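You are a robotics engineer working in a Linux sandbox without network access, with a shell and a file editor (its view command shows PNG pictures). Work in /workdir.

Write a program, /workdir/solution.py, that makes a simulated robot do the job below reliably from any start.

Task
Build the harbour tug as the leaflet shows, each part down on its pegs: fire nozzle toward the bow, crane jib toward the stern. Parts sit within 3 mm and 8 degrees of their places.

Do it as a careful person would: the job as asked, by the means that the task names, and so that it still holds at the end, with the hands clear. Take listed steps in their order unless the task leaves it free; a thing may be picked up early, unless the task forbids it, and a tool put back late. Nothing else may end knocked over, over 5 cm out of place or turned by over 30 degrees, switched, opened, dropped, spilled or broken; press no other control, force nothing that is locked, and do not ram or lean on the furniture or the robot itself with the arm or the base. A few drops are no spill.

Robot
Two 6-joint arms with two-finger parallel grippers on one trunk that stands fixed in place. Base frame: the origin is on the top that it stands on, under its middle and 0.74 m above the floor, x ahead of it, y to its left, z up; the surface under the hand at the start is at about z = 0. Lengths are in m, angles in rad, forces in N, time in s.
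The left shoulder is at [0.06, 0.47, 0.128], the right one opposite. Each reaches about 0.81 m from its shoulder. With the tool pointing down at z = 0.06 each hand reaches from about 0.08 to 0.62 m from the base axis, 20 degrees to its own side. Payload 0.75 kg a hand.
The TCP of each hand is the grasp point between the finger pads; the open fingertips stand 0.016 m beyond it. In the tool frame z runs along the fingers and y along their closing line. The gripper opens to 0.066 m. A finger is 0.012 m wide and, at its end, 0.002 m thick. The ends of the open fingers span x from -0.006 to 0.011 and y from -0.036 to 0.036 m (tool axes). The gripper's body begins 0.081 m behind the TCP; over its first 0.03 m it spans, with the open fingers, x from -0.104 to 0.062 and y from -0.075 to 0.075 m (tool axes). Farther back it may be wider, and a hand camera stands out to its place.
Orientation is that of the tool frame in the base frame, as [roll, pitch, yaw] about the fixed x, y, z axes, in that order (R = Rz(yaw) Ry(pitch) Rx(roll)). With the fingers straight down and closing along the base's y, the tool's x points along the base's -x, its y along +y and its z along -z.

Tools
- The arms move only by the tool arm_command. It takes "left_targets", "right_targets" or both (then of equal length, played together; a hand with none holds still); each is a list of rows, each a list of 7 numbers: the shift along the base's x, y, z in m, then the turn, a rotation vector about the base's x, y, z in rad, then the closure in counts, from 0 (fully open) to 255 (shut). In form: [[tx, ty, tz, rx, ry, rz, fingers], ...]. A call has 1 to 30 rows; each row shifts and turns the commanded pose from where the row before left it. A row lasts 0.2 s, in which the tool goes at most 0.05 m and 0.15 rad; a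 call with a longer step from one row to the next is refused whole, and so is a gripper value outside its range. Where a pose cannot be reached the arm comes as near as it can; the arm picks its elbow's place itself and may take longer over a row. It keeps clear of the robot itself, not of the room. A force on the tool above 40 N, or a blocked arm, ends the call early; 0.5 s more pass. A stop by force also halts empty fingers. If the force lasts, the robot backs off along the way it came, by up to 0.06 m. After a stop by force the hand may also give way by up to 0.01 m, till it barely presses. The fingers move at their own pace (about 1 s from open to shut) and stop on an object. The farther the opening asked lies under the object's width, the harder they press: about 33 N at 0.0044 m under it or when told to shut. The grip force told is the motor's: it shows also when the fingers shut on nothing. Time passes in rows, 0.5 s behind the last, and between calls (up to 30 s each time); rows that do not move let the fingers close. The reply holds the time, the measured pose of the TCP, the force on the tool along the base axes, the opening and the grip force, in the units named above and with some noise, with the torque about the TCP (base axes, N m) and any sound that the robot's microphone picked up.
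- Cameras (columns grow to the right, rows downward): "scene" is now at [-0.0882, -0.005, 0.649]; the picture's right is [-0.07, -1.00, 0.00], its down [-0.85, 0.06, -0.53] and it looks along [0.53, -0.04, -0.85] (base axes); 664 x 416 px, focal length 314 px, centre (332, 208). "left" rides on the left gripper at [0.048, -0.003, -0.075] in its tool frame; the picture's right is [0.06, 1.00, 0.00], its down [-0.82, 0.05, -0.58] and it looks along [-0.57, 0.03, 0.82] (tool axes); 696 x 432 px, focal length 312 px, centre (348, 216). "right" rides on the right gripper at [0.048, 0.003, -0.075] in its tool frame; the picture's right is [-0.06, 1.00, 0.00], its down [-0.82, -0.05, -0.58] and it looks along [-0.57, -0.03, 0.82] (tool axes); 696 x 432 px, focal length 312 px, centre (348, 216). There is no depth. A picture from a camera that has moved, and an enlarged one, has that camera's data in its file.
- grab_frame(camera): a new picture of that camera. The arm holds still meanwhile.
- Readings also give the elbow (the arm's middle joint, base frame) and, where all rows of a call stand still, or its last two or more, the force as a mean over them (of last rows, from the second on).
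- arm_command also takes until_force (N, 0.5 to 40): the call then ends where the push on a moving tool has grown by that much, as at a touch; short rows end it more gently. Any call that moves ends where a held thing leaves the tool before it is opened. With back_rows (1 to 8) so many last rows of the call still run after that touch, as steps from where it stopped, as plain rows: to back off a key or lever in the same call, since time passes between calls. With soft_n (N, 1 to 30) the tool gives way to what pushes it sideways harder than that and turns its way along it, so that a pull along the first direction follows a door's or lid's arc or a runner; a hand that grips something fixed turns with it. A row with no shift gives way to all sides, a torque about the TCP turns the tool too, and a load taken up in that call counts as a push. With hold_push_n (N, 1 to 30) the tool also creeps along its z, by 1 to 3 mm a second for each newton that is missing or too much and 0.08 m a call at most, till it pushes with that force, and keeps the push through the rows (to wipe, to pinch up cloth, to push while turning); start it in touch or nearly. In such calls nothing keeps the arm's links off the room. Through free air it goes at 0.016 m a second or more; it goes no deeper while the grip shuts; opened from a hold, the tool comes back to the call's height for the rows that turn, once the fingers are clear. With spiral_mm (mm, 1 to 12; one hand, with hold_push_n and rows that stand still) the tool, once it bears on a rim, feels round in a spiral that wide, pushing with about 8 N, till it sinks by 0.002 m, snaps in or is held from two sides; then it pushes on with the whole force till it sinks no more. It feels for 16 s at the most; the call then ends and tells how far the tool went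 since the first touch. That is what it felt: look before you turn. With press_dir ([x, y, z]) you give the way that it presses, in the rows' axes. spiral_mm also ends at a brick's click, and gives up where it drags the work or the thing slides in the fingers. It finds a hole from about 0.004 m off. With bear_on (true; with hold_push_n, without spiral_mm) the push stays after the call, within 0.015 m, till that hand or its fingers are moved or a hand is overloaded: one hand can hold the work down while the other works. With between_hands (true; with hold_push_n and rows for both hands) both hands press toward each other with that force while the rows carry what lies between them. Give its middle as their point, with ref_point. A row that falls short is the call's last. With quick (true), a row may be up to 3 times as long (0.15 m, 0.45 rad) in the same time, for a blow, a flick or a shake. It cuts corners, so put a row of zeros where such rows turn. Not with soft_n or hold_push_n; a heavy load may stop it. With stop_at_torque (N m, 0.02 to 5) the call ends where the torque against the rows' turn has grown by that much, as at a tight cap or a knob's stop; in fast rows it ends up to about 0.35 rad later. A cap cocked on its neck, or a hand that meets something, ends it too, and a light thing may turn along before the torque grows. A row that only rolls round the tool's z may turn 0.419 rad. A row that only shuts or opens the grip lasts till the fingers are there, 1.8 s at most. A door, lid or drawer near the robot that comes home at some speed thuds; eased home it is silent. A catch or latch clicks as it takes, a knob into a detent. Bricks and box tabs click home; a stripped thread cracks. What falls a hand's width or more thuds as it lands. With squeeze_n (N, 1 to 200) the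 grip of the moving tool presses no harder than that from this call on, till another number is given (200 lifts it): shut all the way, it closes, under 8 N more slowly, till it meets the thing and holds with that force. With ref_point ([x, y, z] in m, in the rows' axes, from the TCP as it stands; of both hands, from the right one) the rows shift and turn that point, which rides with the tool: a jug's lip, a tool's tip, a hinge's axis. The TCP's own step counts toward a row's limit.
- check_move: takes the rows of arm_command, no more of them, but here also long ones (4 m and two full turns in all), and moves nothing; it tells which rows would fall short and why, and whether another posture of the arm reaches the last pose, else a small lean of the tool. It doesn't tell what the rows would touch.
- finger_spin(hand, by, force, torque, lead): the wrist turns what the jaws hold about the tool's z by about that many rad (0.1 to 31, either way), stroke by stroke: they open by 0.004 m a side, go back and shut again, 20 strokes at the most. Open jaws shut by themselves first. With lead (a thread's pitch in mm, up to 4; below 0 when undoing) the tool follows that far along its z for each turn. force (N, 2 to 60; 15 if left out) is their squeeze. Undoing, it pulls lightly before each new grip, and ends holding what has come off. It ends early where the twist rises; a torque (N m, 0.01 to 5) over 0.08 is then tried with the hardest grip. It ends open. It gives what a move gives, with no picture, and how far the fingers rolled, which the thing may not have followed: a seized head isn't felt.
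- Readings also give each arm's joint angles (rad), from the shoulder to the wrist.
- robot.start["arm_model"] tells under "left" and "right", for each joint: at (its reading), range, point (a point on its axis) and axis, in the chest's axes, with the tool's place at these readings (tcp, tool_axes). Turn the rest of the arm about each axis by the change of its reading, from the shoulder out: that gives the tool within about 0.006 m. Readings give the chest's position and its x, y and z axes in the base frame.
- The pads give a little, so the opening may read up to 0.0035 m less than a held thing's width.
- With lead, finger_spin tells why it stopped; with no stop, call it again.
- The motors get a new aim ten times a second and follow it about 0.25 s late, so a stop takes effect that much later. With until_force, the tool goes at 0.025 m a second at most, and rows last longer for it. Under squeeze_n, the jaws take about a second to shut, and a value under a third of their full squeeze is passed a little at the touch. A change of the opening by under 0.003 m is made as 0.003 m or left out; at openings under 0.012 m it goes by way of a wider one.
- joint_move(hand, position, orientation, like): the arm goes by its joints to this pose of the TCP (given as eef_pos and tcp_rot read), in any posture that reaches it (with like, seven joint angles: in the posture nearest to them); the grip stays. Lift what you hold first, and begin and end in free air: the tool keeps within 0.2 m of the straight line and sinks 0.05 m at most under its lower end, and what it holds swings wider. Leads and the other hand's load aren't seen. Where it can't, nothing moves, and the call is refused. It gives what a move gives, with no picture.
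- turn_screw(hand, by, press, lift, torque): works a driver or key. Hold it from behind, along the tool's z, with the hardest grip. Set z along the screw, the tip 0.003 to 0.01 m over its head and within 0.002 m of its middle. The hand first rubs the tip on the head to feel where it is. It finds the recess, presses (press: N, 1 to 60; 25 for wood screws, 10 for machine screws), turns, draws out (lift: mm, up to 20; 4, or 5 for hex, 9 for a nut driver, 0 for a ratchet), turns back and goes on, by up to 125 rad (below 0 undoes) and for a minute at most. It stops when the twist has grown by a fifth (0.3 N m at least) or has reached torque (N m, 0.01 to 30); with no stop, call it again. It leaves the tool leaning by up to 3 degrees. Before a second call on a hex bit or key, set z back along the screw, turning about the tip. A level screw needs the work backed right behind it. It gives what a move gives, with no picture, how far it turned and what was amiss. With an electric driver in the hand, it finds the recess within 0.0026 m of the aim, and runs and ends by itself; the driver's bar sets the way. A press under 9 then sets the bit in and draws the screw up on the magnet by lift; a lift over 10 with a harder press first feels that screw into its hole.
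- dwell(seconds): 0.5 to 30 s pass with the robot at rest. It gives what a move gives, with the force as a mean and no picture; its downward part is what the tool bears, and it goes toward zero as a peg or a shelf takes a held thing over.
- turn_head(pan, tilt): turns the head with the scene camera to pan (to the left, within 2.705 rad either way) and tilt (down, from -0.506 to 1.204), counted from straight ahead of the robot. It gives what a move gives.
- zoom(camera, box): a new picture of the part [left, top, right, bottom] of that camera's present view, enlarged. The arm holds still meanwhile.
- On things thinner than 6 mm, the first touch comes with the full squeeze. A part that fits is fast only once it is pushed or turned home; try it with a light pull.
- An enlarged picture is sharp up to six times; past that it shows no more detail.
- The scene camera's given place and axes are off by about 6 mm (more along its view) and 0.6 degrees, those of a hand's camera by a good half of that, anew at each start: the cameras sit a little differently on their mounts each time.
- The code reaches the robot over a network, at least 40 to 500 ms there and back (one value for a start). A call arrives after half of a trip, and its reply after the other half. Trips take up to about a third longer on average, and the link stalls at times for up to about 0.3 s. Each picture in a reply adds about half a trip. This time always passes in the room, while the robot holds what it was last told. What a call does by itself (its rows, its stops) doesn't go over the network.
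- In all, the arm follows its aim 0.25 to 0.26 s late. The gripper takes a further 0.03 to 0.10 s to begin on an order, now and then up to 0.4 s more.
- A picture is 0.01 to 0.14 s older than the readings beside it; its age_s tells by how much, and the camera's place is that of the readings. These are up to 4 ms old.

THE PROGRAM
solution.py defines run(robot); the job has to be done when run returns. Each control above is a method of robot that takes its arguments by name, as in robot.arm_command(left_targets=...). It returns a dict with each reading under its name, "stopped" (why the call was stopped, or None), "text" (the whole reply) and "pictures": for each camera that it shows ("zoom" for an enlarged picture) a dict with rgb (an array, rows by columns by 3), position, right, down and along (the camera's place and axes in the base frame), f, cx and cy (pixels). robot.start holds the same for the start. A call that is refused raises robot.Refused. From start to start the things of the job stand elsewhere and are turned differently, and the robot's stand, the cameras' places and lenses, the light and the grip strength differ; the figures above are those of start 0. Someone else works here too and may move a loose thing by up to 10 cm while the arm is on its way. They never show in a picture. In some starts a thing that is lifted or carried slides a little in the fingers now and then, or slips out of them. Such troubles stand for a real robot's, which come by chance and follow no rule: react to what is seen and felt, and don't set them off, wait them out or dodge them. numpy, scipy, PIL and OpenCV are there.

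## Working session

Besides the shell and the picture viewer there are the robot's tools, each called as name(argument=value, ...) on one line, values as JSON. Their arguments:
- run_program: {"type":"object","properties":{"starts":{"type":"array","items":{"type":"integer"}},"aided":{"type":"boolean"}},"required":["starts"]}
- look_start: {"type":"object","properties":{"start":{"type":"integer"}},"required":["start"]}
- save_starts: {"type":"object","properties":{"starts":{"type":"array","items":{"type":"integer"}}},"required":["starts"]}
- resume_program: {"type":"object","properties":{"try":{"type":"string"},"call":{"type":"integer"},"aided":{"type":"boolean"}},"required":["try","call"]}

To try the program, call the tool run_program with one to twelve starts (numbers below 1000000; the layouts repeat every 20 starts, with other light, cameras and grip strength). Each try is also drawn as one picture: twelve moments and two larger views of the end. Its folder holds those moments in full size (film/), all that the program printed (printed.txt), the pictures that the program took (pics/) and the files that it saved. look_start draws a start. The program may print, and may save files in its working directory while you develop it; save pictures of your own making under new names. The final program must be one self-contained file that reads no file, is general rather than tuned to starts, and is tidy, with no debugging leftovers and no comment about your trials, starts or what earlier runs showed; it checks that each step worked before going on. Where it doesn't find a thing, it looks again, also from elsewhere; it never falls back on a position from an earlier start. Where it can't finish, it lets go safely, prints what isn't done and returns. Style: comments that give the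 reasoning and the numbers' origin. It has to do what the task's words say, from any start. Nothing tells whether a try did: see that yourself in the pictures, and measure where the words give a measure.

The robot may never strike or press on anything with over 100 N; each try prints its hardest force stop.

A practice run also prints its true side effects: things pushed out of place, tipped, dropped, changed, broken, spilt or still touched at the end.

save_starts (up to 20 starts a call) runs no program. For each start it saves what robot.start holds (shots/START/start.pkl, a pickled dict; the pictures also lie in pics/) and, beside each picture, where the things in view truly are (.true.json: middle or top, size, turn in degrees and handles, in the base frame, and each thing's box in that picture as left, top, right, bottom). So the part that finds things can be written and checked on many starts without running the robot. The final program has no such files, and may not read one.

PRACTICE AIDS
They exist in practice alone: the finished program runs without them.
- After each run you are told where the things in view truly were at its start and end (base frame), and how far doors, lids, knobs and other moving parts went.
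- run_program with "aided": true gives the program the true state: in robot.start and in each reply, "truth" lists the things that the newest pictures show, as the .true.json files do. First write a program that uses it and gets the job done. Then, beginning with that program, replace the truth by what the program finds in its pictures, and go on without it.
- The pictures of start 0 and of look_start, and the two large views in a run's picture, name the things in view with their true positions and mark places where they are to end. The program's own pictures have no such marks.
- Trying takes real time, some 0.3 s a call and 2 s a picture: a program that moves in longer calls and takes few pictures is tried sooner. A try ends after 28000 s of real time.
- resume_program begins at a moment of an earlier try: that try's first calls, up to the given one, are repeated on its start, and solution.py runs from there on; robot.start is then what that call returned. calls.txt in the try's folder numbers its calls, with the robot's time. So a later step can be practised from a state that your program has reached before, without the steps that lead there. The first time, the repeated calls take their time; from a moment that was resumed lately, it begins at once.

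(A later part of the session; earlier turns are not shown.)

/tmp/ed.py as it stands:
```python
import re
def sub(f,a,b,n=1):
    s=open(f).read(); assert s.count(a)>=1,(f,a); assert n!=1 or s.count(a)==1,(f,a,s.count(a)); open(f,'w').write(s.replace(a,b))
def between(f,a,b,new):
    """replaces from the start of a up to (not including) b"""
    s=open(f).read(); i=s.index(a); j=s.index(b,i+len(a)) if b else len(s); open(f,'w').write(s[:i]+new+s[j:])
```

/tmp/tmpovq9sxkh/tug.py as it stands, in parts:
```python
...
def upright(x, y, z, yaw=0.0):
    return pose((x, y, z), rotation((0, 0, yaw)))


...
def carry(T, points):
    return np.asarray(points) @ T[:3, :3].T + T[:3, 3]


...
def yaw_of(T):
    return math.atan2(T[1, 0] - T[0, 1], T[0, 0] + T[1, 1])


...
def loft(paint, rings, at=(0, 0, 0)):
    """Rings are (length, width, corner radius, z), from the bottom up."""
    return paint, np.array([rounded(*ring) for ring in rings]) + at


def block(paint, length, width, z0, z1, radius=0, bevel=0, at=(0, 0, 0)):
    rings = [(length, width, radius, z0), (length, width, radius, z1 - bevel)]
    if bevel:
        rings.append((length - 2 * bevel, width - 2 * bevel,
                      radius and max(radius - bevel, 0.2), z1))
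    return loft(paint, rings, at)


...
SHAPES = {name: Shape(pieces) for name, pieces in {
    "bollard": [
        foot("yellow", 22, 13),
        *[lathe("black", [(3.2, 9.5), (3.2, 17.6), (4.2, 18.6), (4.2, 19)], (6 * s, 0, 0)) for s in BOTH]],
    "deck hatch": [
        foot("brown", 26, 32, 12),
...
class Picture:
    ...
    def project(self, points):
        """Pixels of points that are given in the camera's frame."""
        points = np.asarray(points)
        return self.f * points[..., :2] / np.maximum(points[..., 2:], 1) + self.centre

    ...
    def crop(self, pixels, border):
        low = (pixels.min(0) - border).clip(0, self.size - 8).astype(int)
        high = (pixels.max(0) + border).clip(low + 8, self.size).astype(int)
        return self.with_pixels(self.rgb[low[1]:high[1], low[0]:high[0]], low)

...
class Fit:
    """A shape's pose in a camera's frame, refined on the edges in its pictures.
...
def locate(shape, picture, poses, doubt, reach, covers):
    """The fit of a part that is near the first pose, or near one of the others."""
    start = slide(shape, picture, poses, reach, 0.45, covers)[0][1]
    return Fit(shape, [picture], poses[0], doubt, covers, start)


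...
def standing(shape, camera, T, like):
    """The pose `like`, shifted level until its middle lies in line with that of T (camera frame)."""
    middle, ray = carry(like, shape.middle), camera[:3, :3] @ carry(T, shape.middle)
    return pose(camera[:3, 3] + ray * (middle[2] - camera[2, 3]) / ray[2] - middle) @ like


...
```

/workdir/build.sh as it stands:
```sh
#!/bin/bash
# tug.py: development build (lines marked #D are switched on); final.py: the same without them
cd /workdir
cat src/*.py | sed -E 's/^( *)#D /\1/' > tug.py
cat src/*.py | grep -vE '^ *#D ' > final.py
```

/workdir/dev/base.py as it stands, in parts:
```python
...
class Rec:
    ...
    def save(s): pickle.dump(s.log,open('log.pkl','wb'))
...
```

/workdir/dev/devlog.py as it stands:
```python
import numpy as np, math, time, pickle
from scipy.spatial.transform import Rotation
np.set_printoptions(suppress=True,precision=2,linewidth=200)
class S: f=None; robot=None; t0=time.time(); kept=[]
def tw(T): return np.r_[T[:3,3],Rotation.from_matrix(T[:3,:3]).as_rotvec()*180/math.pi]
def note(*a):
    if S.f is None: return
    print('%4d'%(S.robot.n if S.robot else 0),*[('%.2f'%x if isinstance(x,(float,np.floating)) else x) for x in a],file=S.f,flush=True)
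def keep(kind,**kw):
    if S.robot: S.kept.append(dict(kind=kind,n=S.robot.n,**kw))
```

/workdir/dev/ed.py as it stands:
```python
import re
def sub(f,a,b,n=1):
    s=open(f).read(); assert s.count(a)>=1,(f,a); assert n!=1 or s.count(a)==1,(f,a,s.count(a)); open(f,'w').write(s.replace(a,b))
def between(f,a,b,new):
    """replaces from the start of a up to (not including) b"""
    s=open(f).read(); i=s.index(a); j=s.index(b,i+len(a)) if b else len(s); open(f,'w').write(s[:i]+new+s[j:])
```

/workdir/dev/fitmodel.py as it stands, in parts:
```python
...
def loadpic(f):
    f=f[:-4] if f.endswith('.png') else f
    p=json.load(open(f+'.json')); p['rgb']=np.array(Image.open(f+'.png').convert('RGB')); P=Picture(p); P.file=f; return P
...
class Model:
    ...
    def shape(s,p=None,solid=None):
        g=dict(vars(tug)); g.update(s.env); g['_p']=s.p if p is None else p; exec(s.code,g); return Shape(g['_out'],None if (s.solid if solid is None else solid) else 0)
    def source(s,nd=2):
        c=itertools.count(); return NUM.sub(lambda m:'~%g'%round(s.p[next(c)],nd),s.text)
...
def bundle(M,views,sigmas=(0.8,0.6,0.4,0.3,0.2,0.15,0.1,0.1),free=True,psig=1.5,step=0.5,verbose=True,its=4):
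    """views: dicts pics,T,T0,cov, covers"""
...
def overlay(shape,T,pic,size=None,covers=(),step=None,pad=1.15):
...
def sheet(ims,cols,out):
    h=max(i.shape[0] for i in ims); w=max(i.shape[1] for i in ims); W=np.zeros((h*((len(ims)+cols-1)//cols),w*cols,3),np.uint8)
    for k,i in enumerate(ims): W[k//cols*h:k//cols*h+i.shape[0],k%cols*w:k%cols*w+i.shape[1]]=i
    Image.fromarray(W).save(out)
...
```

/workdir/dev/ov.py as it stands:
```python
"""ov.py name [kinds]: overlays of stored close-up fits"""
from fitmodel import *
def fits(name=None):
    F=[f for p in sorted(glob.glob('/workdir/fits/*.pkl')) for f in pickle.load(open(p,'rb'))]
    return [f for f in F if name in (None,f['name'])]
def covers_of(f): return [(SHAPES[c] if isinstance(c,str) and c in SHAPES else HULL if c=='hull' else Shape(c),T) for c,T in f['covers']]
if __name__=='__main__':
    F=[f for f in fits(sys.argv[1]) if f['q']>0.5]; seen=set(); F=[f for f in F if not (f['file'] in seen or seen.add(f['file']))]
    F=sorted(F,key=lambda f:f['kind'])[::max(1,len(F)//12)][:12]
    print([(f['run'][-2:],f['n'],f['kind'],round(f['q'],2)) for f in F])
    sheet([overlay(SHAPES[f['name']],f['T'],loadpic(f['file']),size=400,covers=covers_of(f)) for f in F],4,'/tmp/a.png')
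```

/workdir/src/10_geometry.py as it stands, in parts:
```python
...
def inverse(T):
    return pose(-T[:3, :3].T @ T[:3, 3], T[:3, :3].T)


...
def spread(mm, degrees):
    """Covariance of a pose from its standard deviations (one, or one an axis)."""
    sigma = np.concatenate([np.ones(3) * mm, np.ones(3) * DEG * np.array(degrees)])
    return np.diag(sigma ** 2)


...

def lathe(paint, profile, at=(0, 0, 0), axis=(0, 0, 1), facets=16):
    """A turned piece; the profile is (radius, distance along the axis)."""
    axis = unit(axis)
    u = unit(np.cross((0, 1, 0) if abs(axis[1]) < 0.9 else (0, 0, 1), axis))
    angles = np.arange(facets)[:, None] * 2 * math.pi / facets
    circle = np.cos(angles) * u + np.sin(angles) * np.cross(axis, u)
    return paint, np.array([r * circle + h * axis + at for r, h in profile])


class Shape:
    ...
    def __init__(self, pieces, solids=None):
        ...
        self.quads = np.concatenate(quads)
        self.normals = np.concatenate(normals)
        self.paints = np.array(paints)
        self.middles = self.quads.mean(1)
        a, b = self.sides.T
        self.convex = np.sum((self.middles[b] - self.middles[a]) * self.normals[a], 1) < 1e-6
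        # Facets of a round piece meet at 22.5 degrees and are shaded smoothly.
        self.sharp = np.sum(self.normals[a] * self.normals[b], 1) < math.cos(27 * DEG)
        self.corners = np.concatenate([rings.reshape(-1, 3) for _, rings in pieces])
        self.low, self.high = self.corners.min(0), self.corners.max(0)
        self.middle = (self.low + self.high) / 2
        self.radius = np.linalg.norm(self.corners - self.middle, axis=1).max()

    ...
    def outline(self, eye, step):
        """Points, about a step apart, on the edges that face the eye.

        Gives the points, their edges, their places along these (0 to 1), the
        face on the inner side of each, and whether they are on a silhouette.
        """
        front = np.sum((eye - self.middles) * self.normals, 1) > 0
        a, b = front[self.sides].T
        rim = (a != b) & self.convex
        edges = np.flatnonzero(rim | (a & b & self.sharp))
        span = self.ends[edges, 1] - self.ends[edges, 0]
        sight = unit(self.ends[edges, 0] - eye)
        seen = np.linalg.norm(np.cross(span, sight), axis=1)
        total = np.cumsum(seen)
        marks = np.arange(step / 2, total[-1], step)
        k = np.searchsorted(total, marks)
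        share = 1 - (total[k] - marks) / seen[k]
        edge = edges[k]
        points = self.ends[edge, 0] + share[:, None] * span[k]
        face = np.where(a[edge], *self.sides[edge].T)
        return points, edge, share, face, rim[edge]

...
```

View /tmp/a.png

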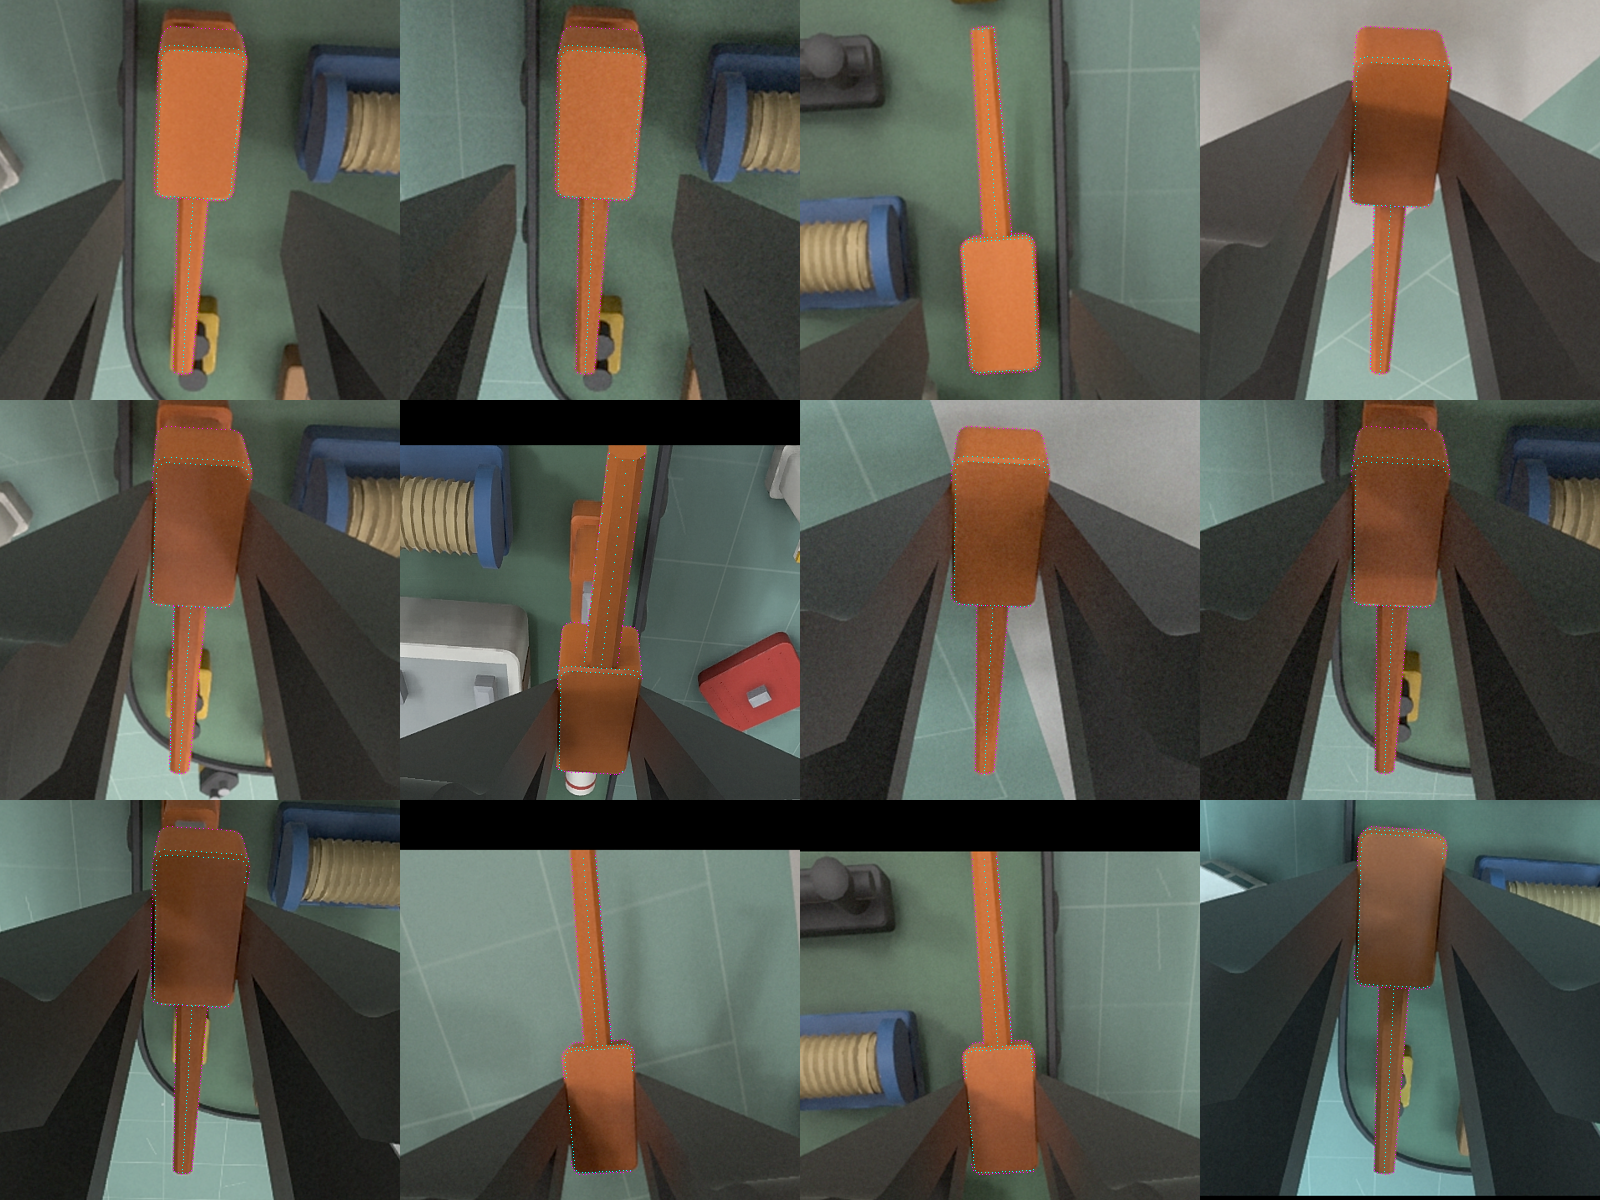

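```bash
cd /workdir; cat /tmp/collect.log | grep 019; ./py dev/ov.py radar; cp /tmp/a.png /tmp/b.png; ./py dev/ov.py capstan; ./py -c "
from PIL import Image
a,b=Image.open('/tmp/b.png'),Image.open('/tmp/a.png'); c=Image.new('RGB',(1600,1600)); c.paste(a,(0,0)); c.paste(b.crop((0,0,1600,400)),(0,1200)); c.save('/tmp/a.png')"
```

```text
019_start41 134 1070 1071
019_start40 122 1532 1533
019_start43 111 835 836
019_start42 149 1453 1454
019_start45 68 1046 1047
019_start44 57 1716 1717
019_start46 114 903 904
019_start47 121 1144 1145
[('40', 1171, 'check', np.float64(0.54)), ('46', 899, 'check', np.float64(0.58)), ('40', 1161, 'load', np.float64(0.72)), ('41', 1007, 'load', np.float64(0.73)), ('41', 1055, 'load', np.float64(0.68)), ('43', 786, 'load', np.float64(0.72)), ('43', 824, 'load', np.float64(0.68)), ('46', 882, 'load', np.float64(0.68)), ('47', 1121, 'load', np.float64(0.75)), ('40', 1148, 'loose_part', np.float64(0.69)), ('43', 773, 'loose_part', np.float64(0.69)), ('46', 847, 'loose_part', np.float64(0.7))]
[('40', 375, 'check', np.float64(0.75)), ('43', 336, 'check', np.float64(0.71)), ('46', 355, 'check', np.float64(0.73)), ('40', 365, 'load', np.float64(0.76)), ('41', 283, 'load', np.float64(0.75)), ('42', 597, 'load', np.float64(0.74)), ('43', 324, 'load', np.float64(0.72)), ('44', 454, 'load', np.float64(0.75)), ('45', 338, 'load', np.float64(0.72)), ('46', 345, 'load', np.float64(0.72)), ('47', 420, 'load', np.float64(0.75)), ('41', 270, 'loose_part', np.float64(0.7))]
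```

View /tmp/a.png

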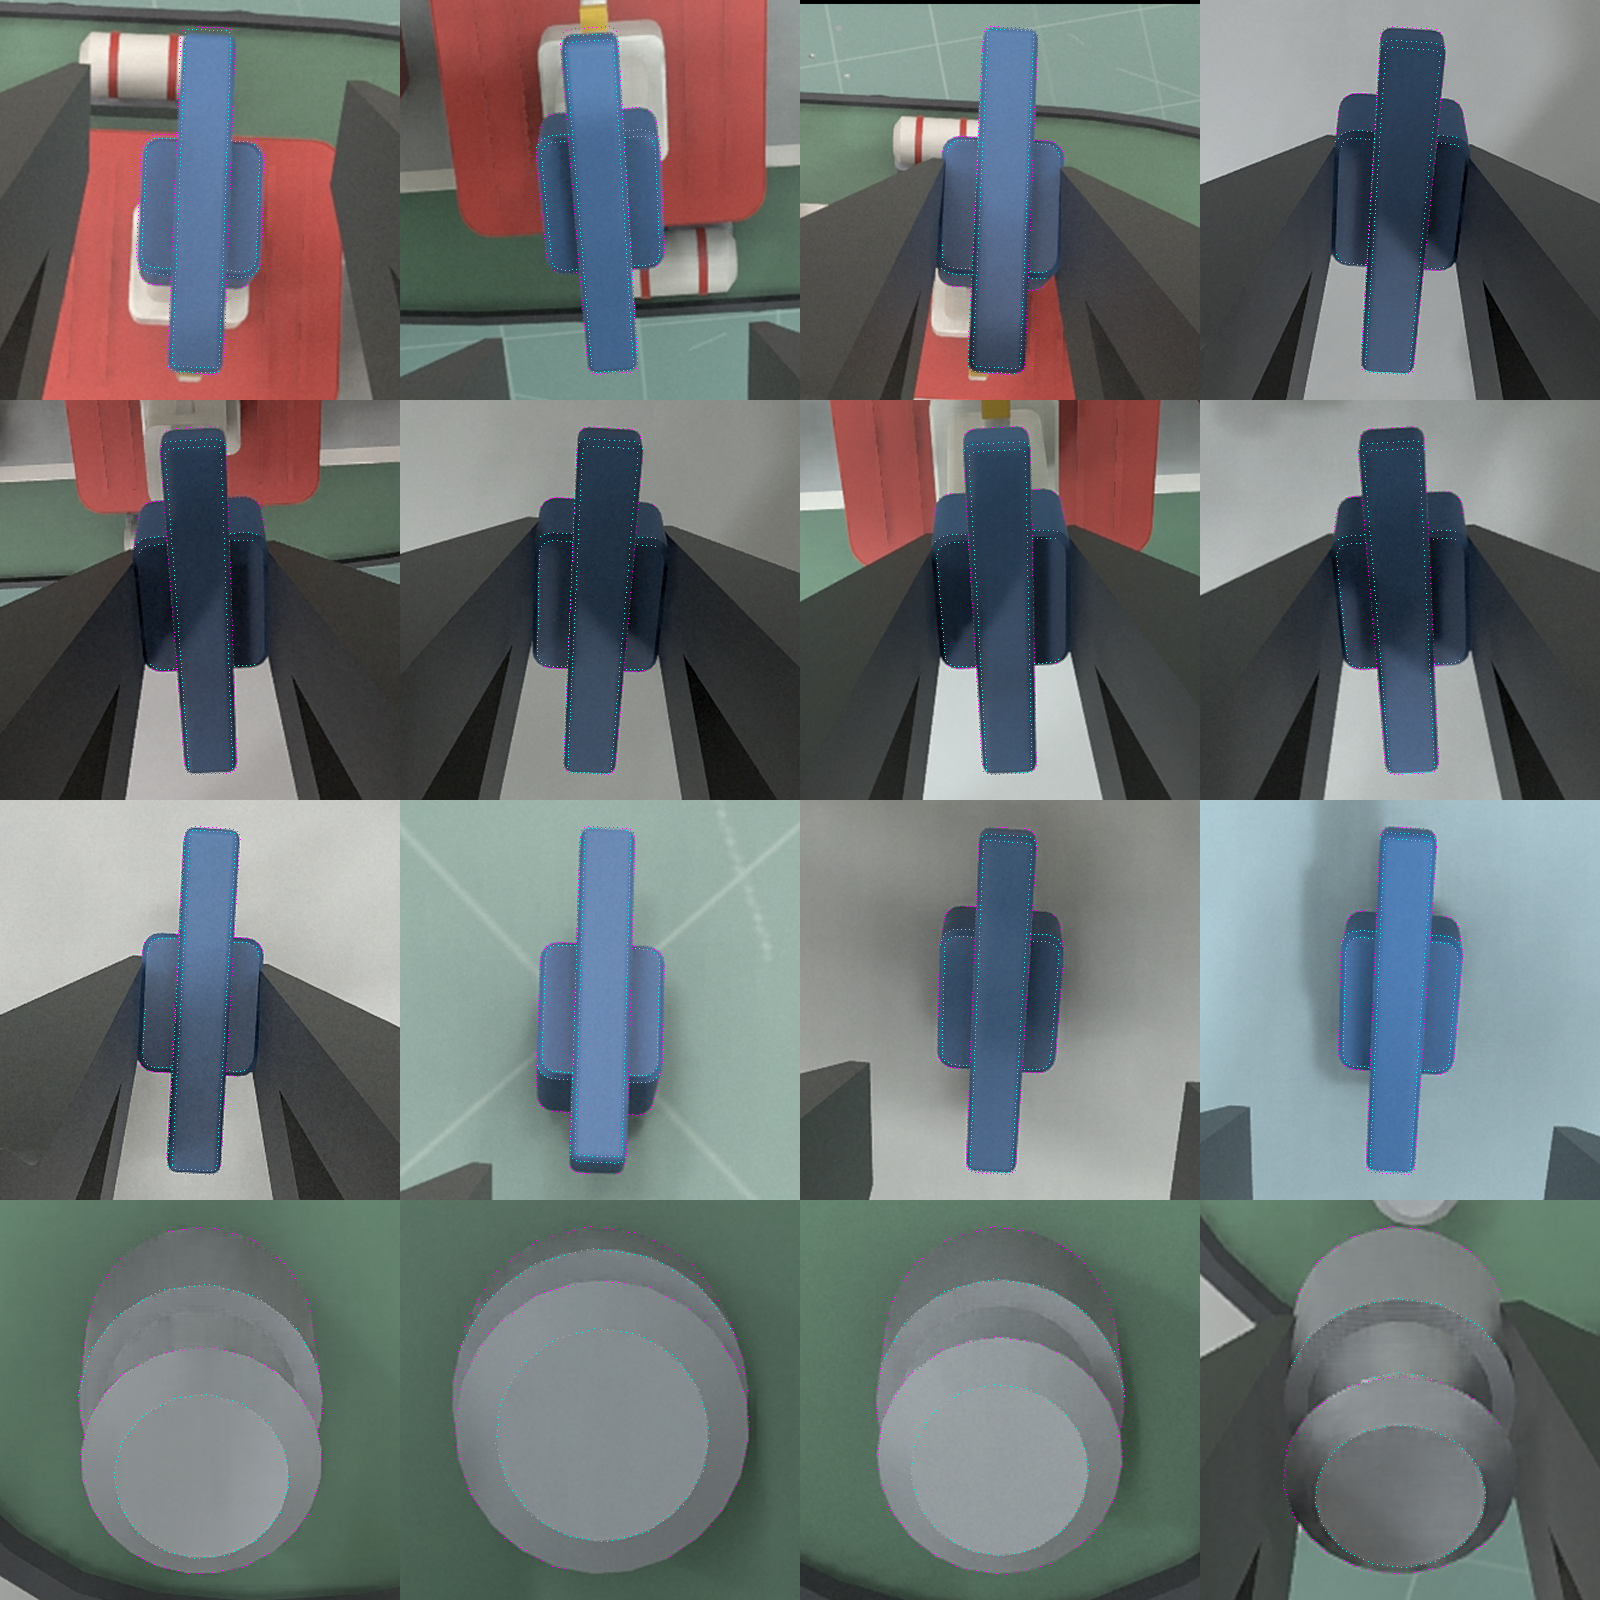

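```bash
cd /workdir; cat > dev/refit.py <<'E'
"""refits the stored close-ups with the present code"""
from ov import *
import collections
D=collections.defaultdict(list); seen=set()
for f in fits():
    if f['kind'] not in sys.argv[1].split(',') or f['q']<0.5 or (f['file'],f['name']) in seen: continue
    if len(sys.argv)>2 and f['name'] not in sys.argv[2:]: continue
    seen.add((f['file'],f['name'])); P=loadpic(f['file']); sh=SHAPES[f['name']]
    if f['kind']=='check':
        g=locate(sh,P,[f['guess']],spread((0.5,0.5,1.5),(1.5,1.5,3)),1.5,covers_of(f)); d=devlog.tw(inverse(f['guess'])@g.T)
    else:
        g=Fit(sh,[P],f['guess'],f['doubt'],covers_of(f),f['T']); d=devlog.tw(inverse(f['T'])@g.T)
        if f['kind']=='loose_part': d[2]=(f['tool']@f['mount']@g.T)[2,3]
    D[f['name']].append([g.quality,*d])
for k,v in D.items():
    v=np.array(v); print('%-16s'%k,len(v),'q %.2f %.2f'%(v[:,0].min(),v[:,0].mean()),'mean',v[:,1:].mean(0),'max',np.abs(v[:,1:]).max(0))
E
sed -i '2i import devlog' dev/refit.py
cat > /tmp/e3.py <<'E'
from ed import *
f='src/10_geometry.py'
sub(f,'''        self.corners = np.concatenate([rings.reshape''','''        self.narrow = np.linalg.norm(self.quads[:, 3] - self.quads[:, 0], axis=1) < 1.2
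        self.corners = np.concatenate([rings.reshape''')
sub(f,'''        edges = np.flatnonzero(rim | (a & b & self.sharp))
''','''        # A bevel's faint inner edge would be drawn to the silhouette beside it.
        doubled = self.narrow & (np.bincount(self.sides[rim].ravel(), minlength=len(front)) > 0)
        edges = np.flatnonzero(rim | (a & b & self.sharp & ~doubled[self.sides].any(1)))
''')
sub(f,'''def lathe(paint, profile, at=(0, 0, 0), axis=(0, 0, 1), facets=16):''','''def lathe(paint, profile, at=(0, 0, 0), axis=(0, 0, 1), facets=16, phase=0):''')
sub(f,'''    angles = np.arange(facets)[:, None] * 2 * math.pi / facets''','''    angles = (np.arange(facets)[:, None] + phase) * 2 * math.pi / facets''')
E
./py dev/refit.py check; ./py /tmp/e3.py; ./build.sh; ./py dev/refit.py check
```

```text
bollard          16 q 0.72 0.76 mean [-0.08 -0.01  0.49  0.03 -0.06  0.04] max [0.59 0.34 0.86 0.39 0.28 0.44]
deck hatch       8 q 0.77 0.81 mean [-0.02 -0.16  0.32 -0.05 -0.05  0.06] max [0.39 0.49 0.7  0.3  0.2  0.27]
towing post      8 q 0.63 0.68 mean [ 0.1   0.03 -0.13 -0.09 -0.05  0.05] max [0.3  0.3  0.24 0.28 0.18 0.38]
towing winch     8 q 0.63 0.67 mean [-0.11 -0.05 -0.09  0.03 -0.25  0.03] max [0.37 0.49 0.45 0.39 0.38 0.12]
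capstan          8 q 0.71 0.74 mean [-0.25  0.14  1.07 -0.04 -0.12  0.02] max [0.5  0.45 1.32 0.26 0.25 0.18]
anchor windlass  8 q 0.67 0.70 mean [ 0.03 -0.18  0.16  0.04 -0.24  0.04] max [0.41 0.5  0.4  0.3  1.   0.35]
crane post       8 q 0.64 0.70 mean [ 0.08  0.06  0.41  0.07 -0.05  0.03] max [0.28 0.36 0.58 0.43 0.19 0.32]
lifeboat         7 q 0.72 0.77 mean [ 0.03 -0.18  0.48 -0.29 -0.09 -0.07] max [0.5  0.33 0.7  0.67 0.34 0.24]
life raft        14 q 0.73 0.77 mean [-0.11  0.1   0.44  0.31  0.    0.12] max [0.43 0.42 0.68 0.76 0.26 0.45]
deckhouse        7 q 0.67 0.70 mean [ 0.08 -0.01  0.   -0.09  0.02  0.  ] max [0.2  0.22 0.27 0.22 0.17 0.22]
crane jib        7 q 0.55 0.60 mean [ 0.02  0.07  1.55 -0.02  0.39  0.09] max [0.57 0.72 2.73 0.62 1.85 0.4 ]
wheelhouse       6 q 0.66 0.69 mean [-0.18  0.24  0.22  0.17  0.04  0.02] max [0.54 0.45 0.34 0.25 0.15 0.19]
fire nozzle      6 q 0.71 0.73 mean [-0.24  0.21  0.2   0.14 -0.19 -0.01] max [0.37 0.33 0.4  0.23 0.52 0.18]
smoke stack      12 q 0.70 0.73 mean [0.07 0.14 0.14 0.13 0.03 0.03] max [0.51 0.39 0.39 0.35 0.21 0.42]
roof             6 q 0.64 0.69 mean [-0.33  0.05  0.17  0.03 -0.11 -0.11] max [0.68 0.32 0.34 0.11 0.27 0.46]
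mast             5 q 0.70 0.73 mean [ 0.19 -0.12  0.13  0.19  0.01 -0.04] max [1.   0.81 0.43 0.36 0.12 0.43]
radar            5 q 0.54 0.62 mean [ 0.06  0.21  0.47  0.49 -0.46  0.15] max [0.51 0.65 2.   1.62 1.16 0.31]
bollard          16 q 0.73 0.78 mean [-0.06 -0.01  0.35  0.01  0.01  0.04] max [0.55 0.34 0.7  0.36 0.45 0.42]
deck hatch       8 q 0.77 0.81 mean [-0.02 -0.11  0.19  0.15 -0.13  0.05] max [0.37 0.35 0.58 1.85 0.27 0.27]
towing post      8 q 0.67 0.71 mean [ 0.1   0.05 -0.27 -0.11 -0.05  0.05] max [0.29 0.29 0.38 0.31 0.19 0.37]
towing winch     8 q 0.67 0.70 mean [-0.12 -0.05 -0.15  0.03 -0.22  0.03] max [0.38 0.48 0.51 0.4  0.4  0.13]
capstan          8 q 0.71 0.74 mean [-0.25  0.14  1.07 -0.04 -0.12  0.02] max [0.5  0.45 1.32 0.26 0.25 0.18]
anchor windlass  8 q 0.73 0.75 mean [ 0.02 -0.18  0.02 -0.03 -0.17  0.03] max [0.37 0.48 0.42 0.27 0.27 0.34]
crane post       8 q 0.65 0.71 mean [ 0.07  0.08  0.29  0.04 -0.04  0.06] max [0.23 0.33 0.51 0.37 0.19 0.24]
lifeboat         7 q 0.72 0.77 mean [ 0.03 -0.17  0.48 -0.27 -0.1  -0.06] max [0.49 0.32 0.7  0.6  0.34 0.23]
life raft        14 q 0.72 0.77 mean [-0.11  0.1   0.44  0.31 -0.    0.12] max [0.42 0.43 0.67 0.72 0.24 0.45]
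deckhouse        7 q 0.76 0.78 mean [ 0.06 -0.02 -0.32 -0.1   0.07  0.01] max [0.23 0.23 0.41 0.22 0.13 0.23]
crane jib        7 q 0.63 0.66 mean [0.   0.09 1.24 0.17 0.46 0.02] max [0.52 0.75 2.21 0.62 1.93 0.37]
wheelhouse       6 q 0.68 0.71 mean [-0.19  0.23  0.06  0.13  0.09  0.02] max [0.56 0.5  0.24 0.28 0.29 0.2 ]
fire nozzle      6 q 0.75 0.76 mean [-0.25  0.2   0.07  0.13 -0.18 -0.01] max [0.37 0.33 0.21 0.25 0.5  0.15]
smoke stack      12 q 0.70 0.73 mean [0.07 0.14 0.14 0.13 0.03 0.03] max [0.51 0.39 0.39 0.35 0.21 0.42]
roof             6 q 0.72 0.77 mean [-0.33  0.03 -0.03  0.02 -0.01 -0.11] max [0.68 0.35 0.28 0.17 0.12 0.45]
mast             5 q 0.71 0.74 mean [ 0.2  -0.12  0.07  0.18  0.01 -0.04] max [1.01 0.81 0.39 0.4  0.13 0.44]
radar            5 q 0.65 0.74 mean [ 0.04  0.23 -0.17  0.62 -0.26  0.12] max [0.39 0.78 0.56 1.64 0.53 0.24]
```

```bash
cd /workdir; cat > dev/refine.py <<'E'
from ov import *
import devlog
def refine(name,text):
    M=Model(text); V=[]; seen=set()
    for f in sorted(fits(name),key=lambda f:-f['q']):
        if f['q']<0.54 or f['file'] in seen or f['kind']=='aim': continue
        seen.add(f['file']); T0=f['T']; cov=spread(1,1)
        if f['kind']=='check': T0=f['guess']; cov=spread((0.35,0.35,0.3),(0.3,0.3,0.5 if name!='capstan' else 10))
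        if f['kind']=='loose_part':
            cam=f['tool']@f['mount']; W=cam@f['T']; T0=inverse(cam)@standing(SHAPES[name],cam,f['T'],upright(*W[:2,3],0,yaw_of(W))); cov=spread((2,2,0.8),(0.4,0.4,3))
        V.append(dict(pics=[loadpic(f['file'])],T=f['T'],T0=T0,cov=cov,covers=covers_of(f),kind=f['kind']))
    bundle(M,V,sigmas=(0.5,0.4,0.3,0.2,0.15,0.12,0.12),psig=0.6)
    print(name,M.source(2)); print('   z',np.array([(inverse(v['T0'])@v['T'])[2,3] for v in V if v['kind']=='check']))
    return M,V
if __name__=='__main__':
  for name,text in {
 'crane jib':"[block('orange',~28,~15,0,~14,~2,~0.6),lathe('orange',[(~3.5,0),(~2.2,~40.3)],(-11,0,~9.3),(-1,0,~0.32),6,0.5),block('black',2,2,~14,21,at=(~-48.3,0,0))]",
 'capstan':"[lathe('grey',[(r,0),(r,~11),(~6,~12.1),(~4.5,~15),(~4.7,~18),(~7,~20),(~5,~22)],facets=24)] @ r=~7.5",
 'lifeboat':"[block('grey',~30,~15,0,~10,2,0.6),loft('orange',[(~33,~10.5,4,9.5),(~46,w,w/2-0.3,~18),(~32,~10,~4,~23)])] @ w=~19",
 'life raft':"[block('grey',~26,~14,0,~10,2,0.6),lathe('white',[(a,-l),(r,-m),(r,m),(a,l)],(0,0,h),(1,0,0)),*[lathe('red',[(r+0.1,-1),(r+0.1,1)],(x*s,0,h),(1,0,0)) for s in BOTH]] @ a=~3.8;l=~13;r=~6.5;m=~11;h=~15;x=~6",
 'bollard':"[block('yellow',~22,~13,0,~10,2,0.6),*[lathe('black',[(r,9.5),(r,~17.6),(R,~18.6),(R,~19)],(x*s,0,0)) for s in BOTH]] @ r=~3.2;R=~4.2;x=~6",
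 }.items():
    if len(sys.argv)>1 and name not in sys.argv: continue
    M,V=refine(name,text)
    if name=='crane jib': sh=M.shape(); sheet([overlay(sh,v['T'],v['pics'][0],size=400,covers=v['covers']) for v in V[::3][:8]],4,'/tmp/a.png')
E
./py dev/refine.py
```

```text
q 0.69 0.71 0.67 0.70 0.68 0.59 0.65 0.69 0.72 0.69 0.66 0.69 0.71 0.65 0.63 0.64 0.68 0.67 0.71 0.69 0.67 0.68 0.67 0.64 rms 0.082
crane jib [block('orange',~28.1,~15.11,0,~13.98,~2.12,~0.56),lathe('orange',[(~3.04,0),(~2.09,~40.37)],(-11,0,~11.35),(-1,0,~0.27),6,0.5),block('black',2,2,~14,21,at=(~-48.3,0,0))]
   z [ 0.27  0.26 -0.02  0.04  0.46  0.4   0.73]
q 0.84 0.82 0.81 0.80 0.80 0.80 0.80 0.79 0.80 0.79 0.81 0.79 0.79 0.80 0.78 0.79 0.78 0.78 0.77 0.76 0.76 0.76 0.77 0.76 rms 0.029
capstan [lathe('grey',[(r,0),(r,~10.96),(~6,~12.1),(~4.54,~15.02),(~4.7,~18),(~7.03,~19.87),(~5.01,~21.92)],facets=24)] @ r=~7.54
   z [ 0.11 -0.01  0.03 -0.    0.07  0.07  0.1   0.07]
q 0.84 0.84 0.83 0.83 0.84 0.84 0.84 0.82 0.83 0.82 0.81 0.81 0.82 0.81 0.81 0.81 0.78 0.78 0.78 0.78 0.79 0.80 0.75 0.77 rms 0.057
lifeboat [block('grey',~29.51,~16.07,0,~10.14,2,0.6),loft('orange',[(~32.29,~11.99,4,9.5),(~46.3,w,w/2-0.3,~18.1),(~32.03,~10.05,~3.98,~23.18)])] @ w=~19.11
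   z [-0.17  0.09 -0.15  0.04 -0.    0.22 -0.03]
q 0.84 0.83 0.84 0.84 0.84 0.83 0.83 0.83 0.82 0.83 0.81 0.82 0.83 0.82 0.84 0.81 0.81 0.83 0.82 0.82 0.81 0.81 0.82 0.80 rms 0.059
life raft [block('grey',~25.89,~13.98,0,~10.05,2,0.6),lathe('white',[(a,-l),(r,-m),(r,m),(a,l)],(0,0,h),(1,0,0)),*[lathe('red',[(r+0.1,-1),(r+0.1,1)],(x*s,0,h),(1,0,0)) for s in BOTH]] @ a=~3.91;l=~13.04;r=~6.54;m=~10.97;h=~15.09;x=~5.98
   z [0.   0.16 0.28 0.09 0.3  0.07 0.29 0.27 0.38 0.29 0.23 0.34 0.36 0.2 ]
q 0.85 0.82 0.83 0.86 0.82 0.83 0.81 0.81 0.83 0.86 0.83 0.82 0.84 0.83 0.80 0.83 0.81 0.83 0.81 0.79 0.82 0.82 0.82 0.81 rms 0.042
bollard [block('yellow',~22.04,~13.07,0,~10.05,2,0.6),*[lathe('black',[(r,9.5),(r,~18.5),(R,~19.02),(R,~19.07)],(x*s,0,0)) for s in BOTH]] @ r=~3.21;R=~4.18;x=~5.99
   z [ 0.14 -0.05  0.09  0.25  0.08  0.2   0.19  0.16  0.03  0.12  0.01 -0.3  -0.41 -0.15  0.18  0.05]
```

View /tmp/a.png

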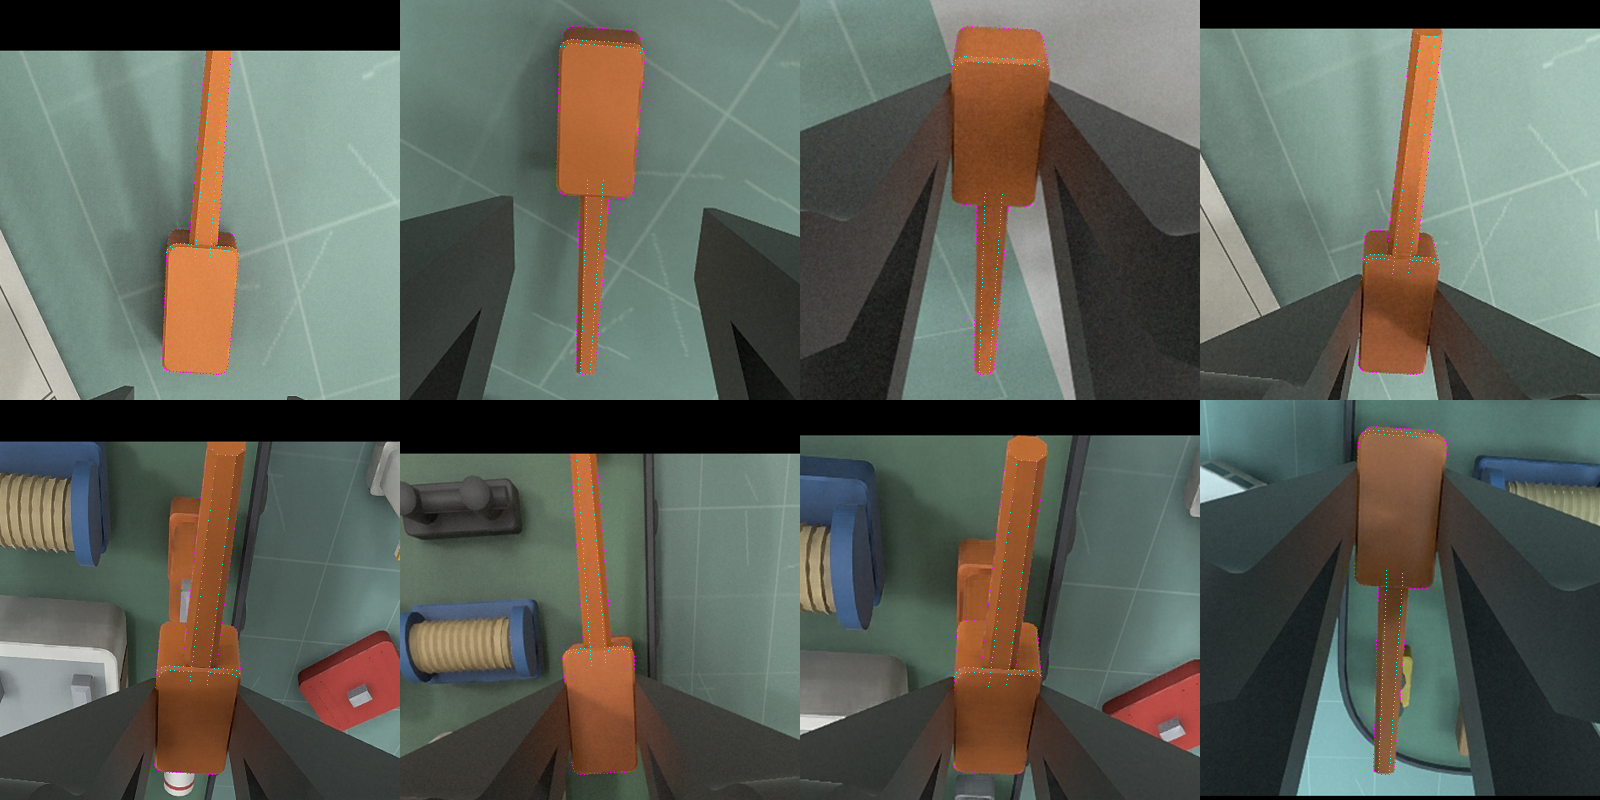

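```bash
cd /workdir; sed -i "s/(~3.5,0),(~2.2,~40.3)\],(-11,0,~9.3),(-1,0,~0.32),6,0.5)/(~3.2,0),(~2.2,~40.3)],(-11,0,~10.3),(-1,0,~0.29),8,0.5)/" dev/refine.py; ./py dev/refine.py "crane jib"
```

```text
q 0.67 0.68 0.59 0.64 0.59 0.53 0.62 0.61 0.66 0.63 0.57 0.65 0.64 0.58 0.58 0.61 0.62 0.65 0.64 0.62 0.61 0.59 0.59 0.56 rms 0.074
crane jib [block('orange',~28.06,~15.1,0,~14.06,~2.11,~0.55),lathe('orange',[(~3.26,0),(~2.23,~40.86)],(-11,0,~9.65),(-1,0,~0.31),8,0.5),block('black',2,2,~14,21,at=(~-48.3,0,0))]
   z [0.24 0.3  0.02 0.06 0.47 0.42 0.65]
```

```bash
cd /workdir; sed -i "s/,8,0.5)/,16,0)/" dev/refine.py; ./py dev/refine.py "crane jib"; ./py -c "
from ov import *
F=[f for f in fits('crane jib') if f['run'].endswith('41') and f['kind']=='load']
ims=[]
for f in F[:2]:
    P=loadpic(f['file']); c=P.project(carry(f['T'],[(-48,0,21)]))[0].astype(int); ims.append(cv2.resize(P.rgb[max(0,c[1]-60):c[1]+100,c[0]-80:c[0]+80],None,fx=3,fy=3,interpolation=cv2.INTER_CUBIC))
sheet(ims,2,'/tmp/a.png')"
```

```text
q 0.85 0.84 0.82 0.84 0.79 0.73 0.82 0.82 0.82 0.80 0.79 0.82 0.79 0.78 0.81 0.79 0.82 0.80 0.79 0.78 0.77 0.80 0.76 0.73 rms 0.057
crane jib [block('orange',~28.1,~15.11,0,~13.98,~2.12,~0.56),lathe('orange',[(~3.03,0),(~2.07,~40.61)],(-11,0,~10.51),(-1,0,~0.29),16,0),block('black',2,2,~14,21,at=(~-48.3,0,0))]
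   z [ 0.28  0.27 -0.06  0.05  0.45  0.43  0.68]
```

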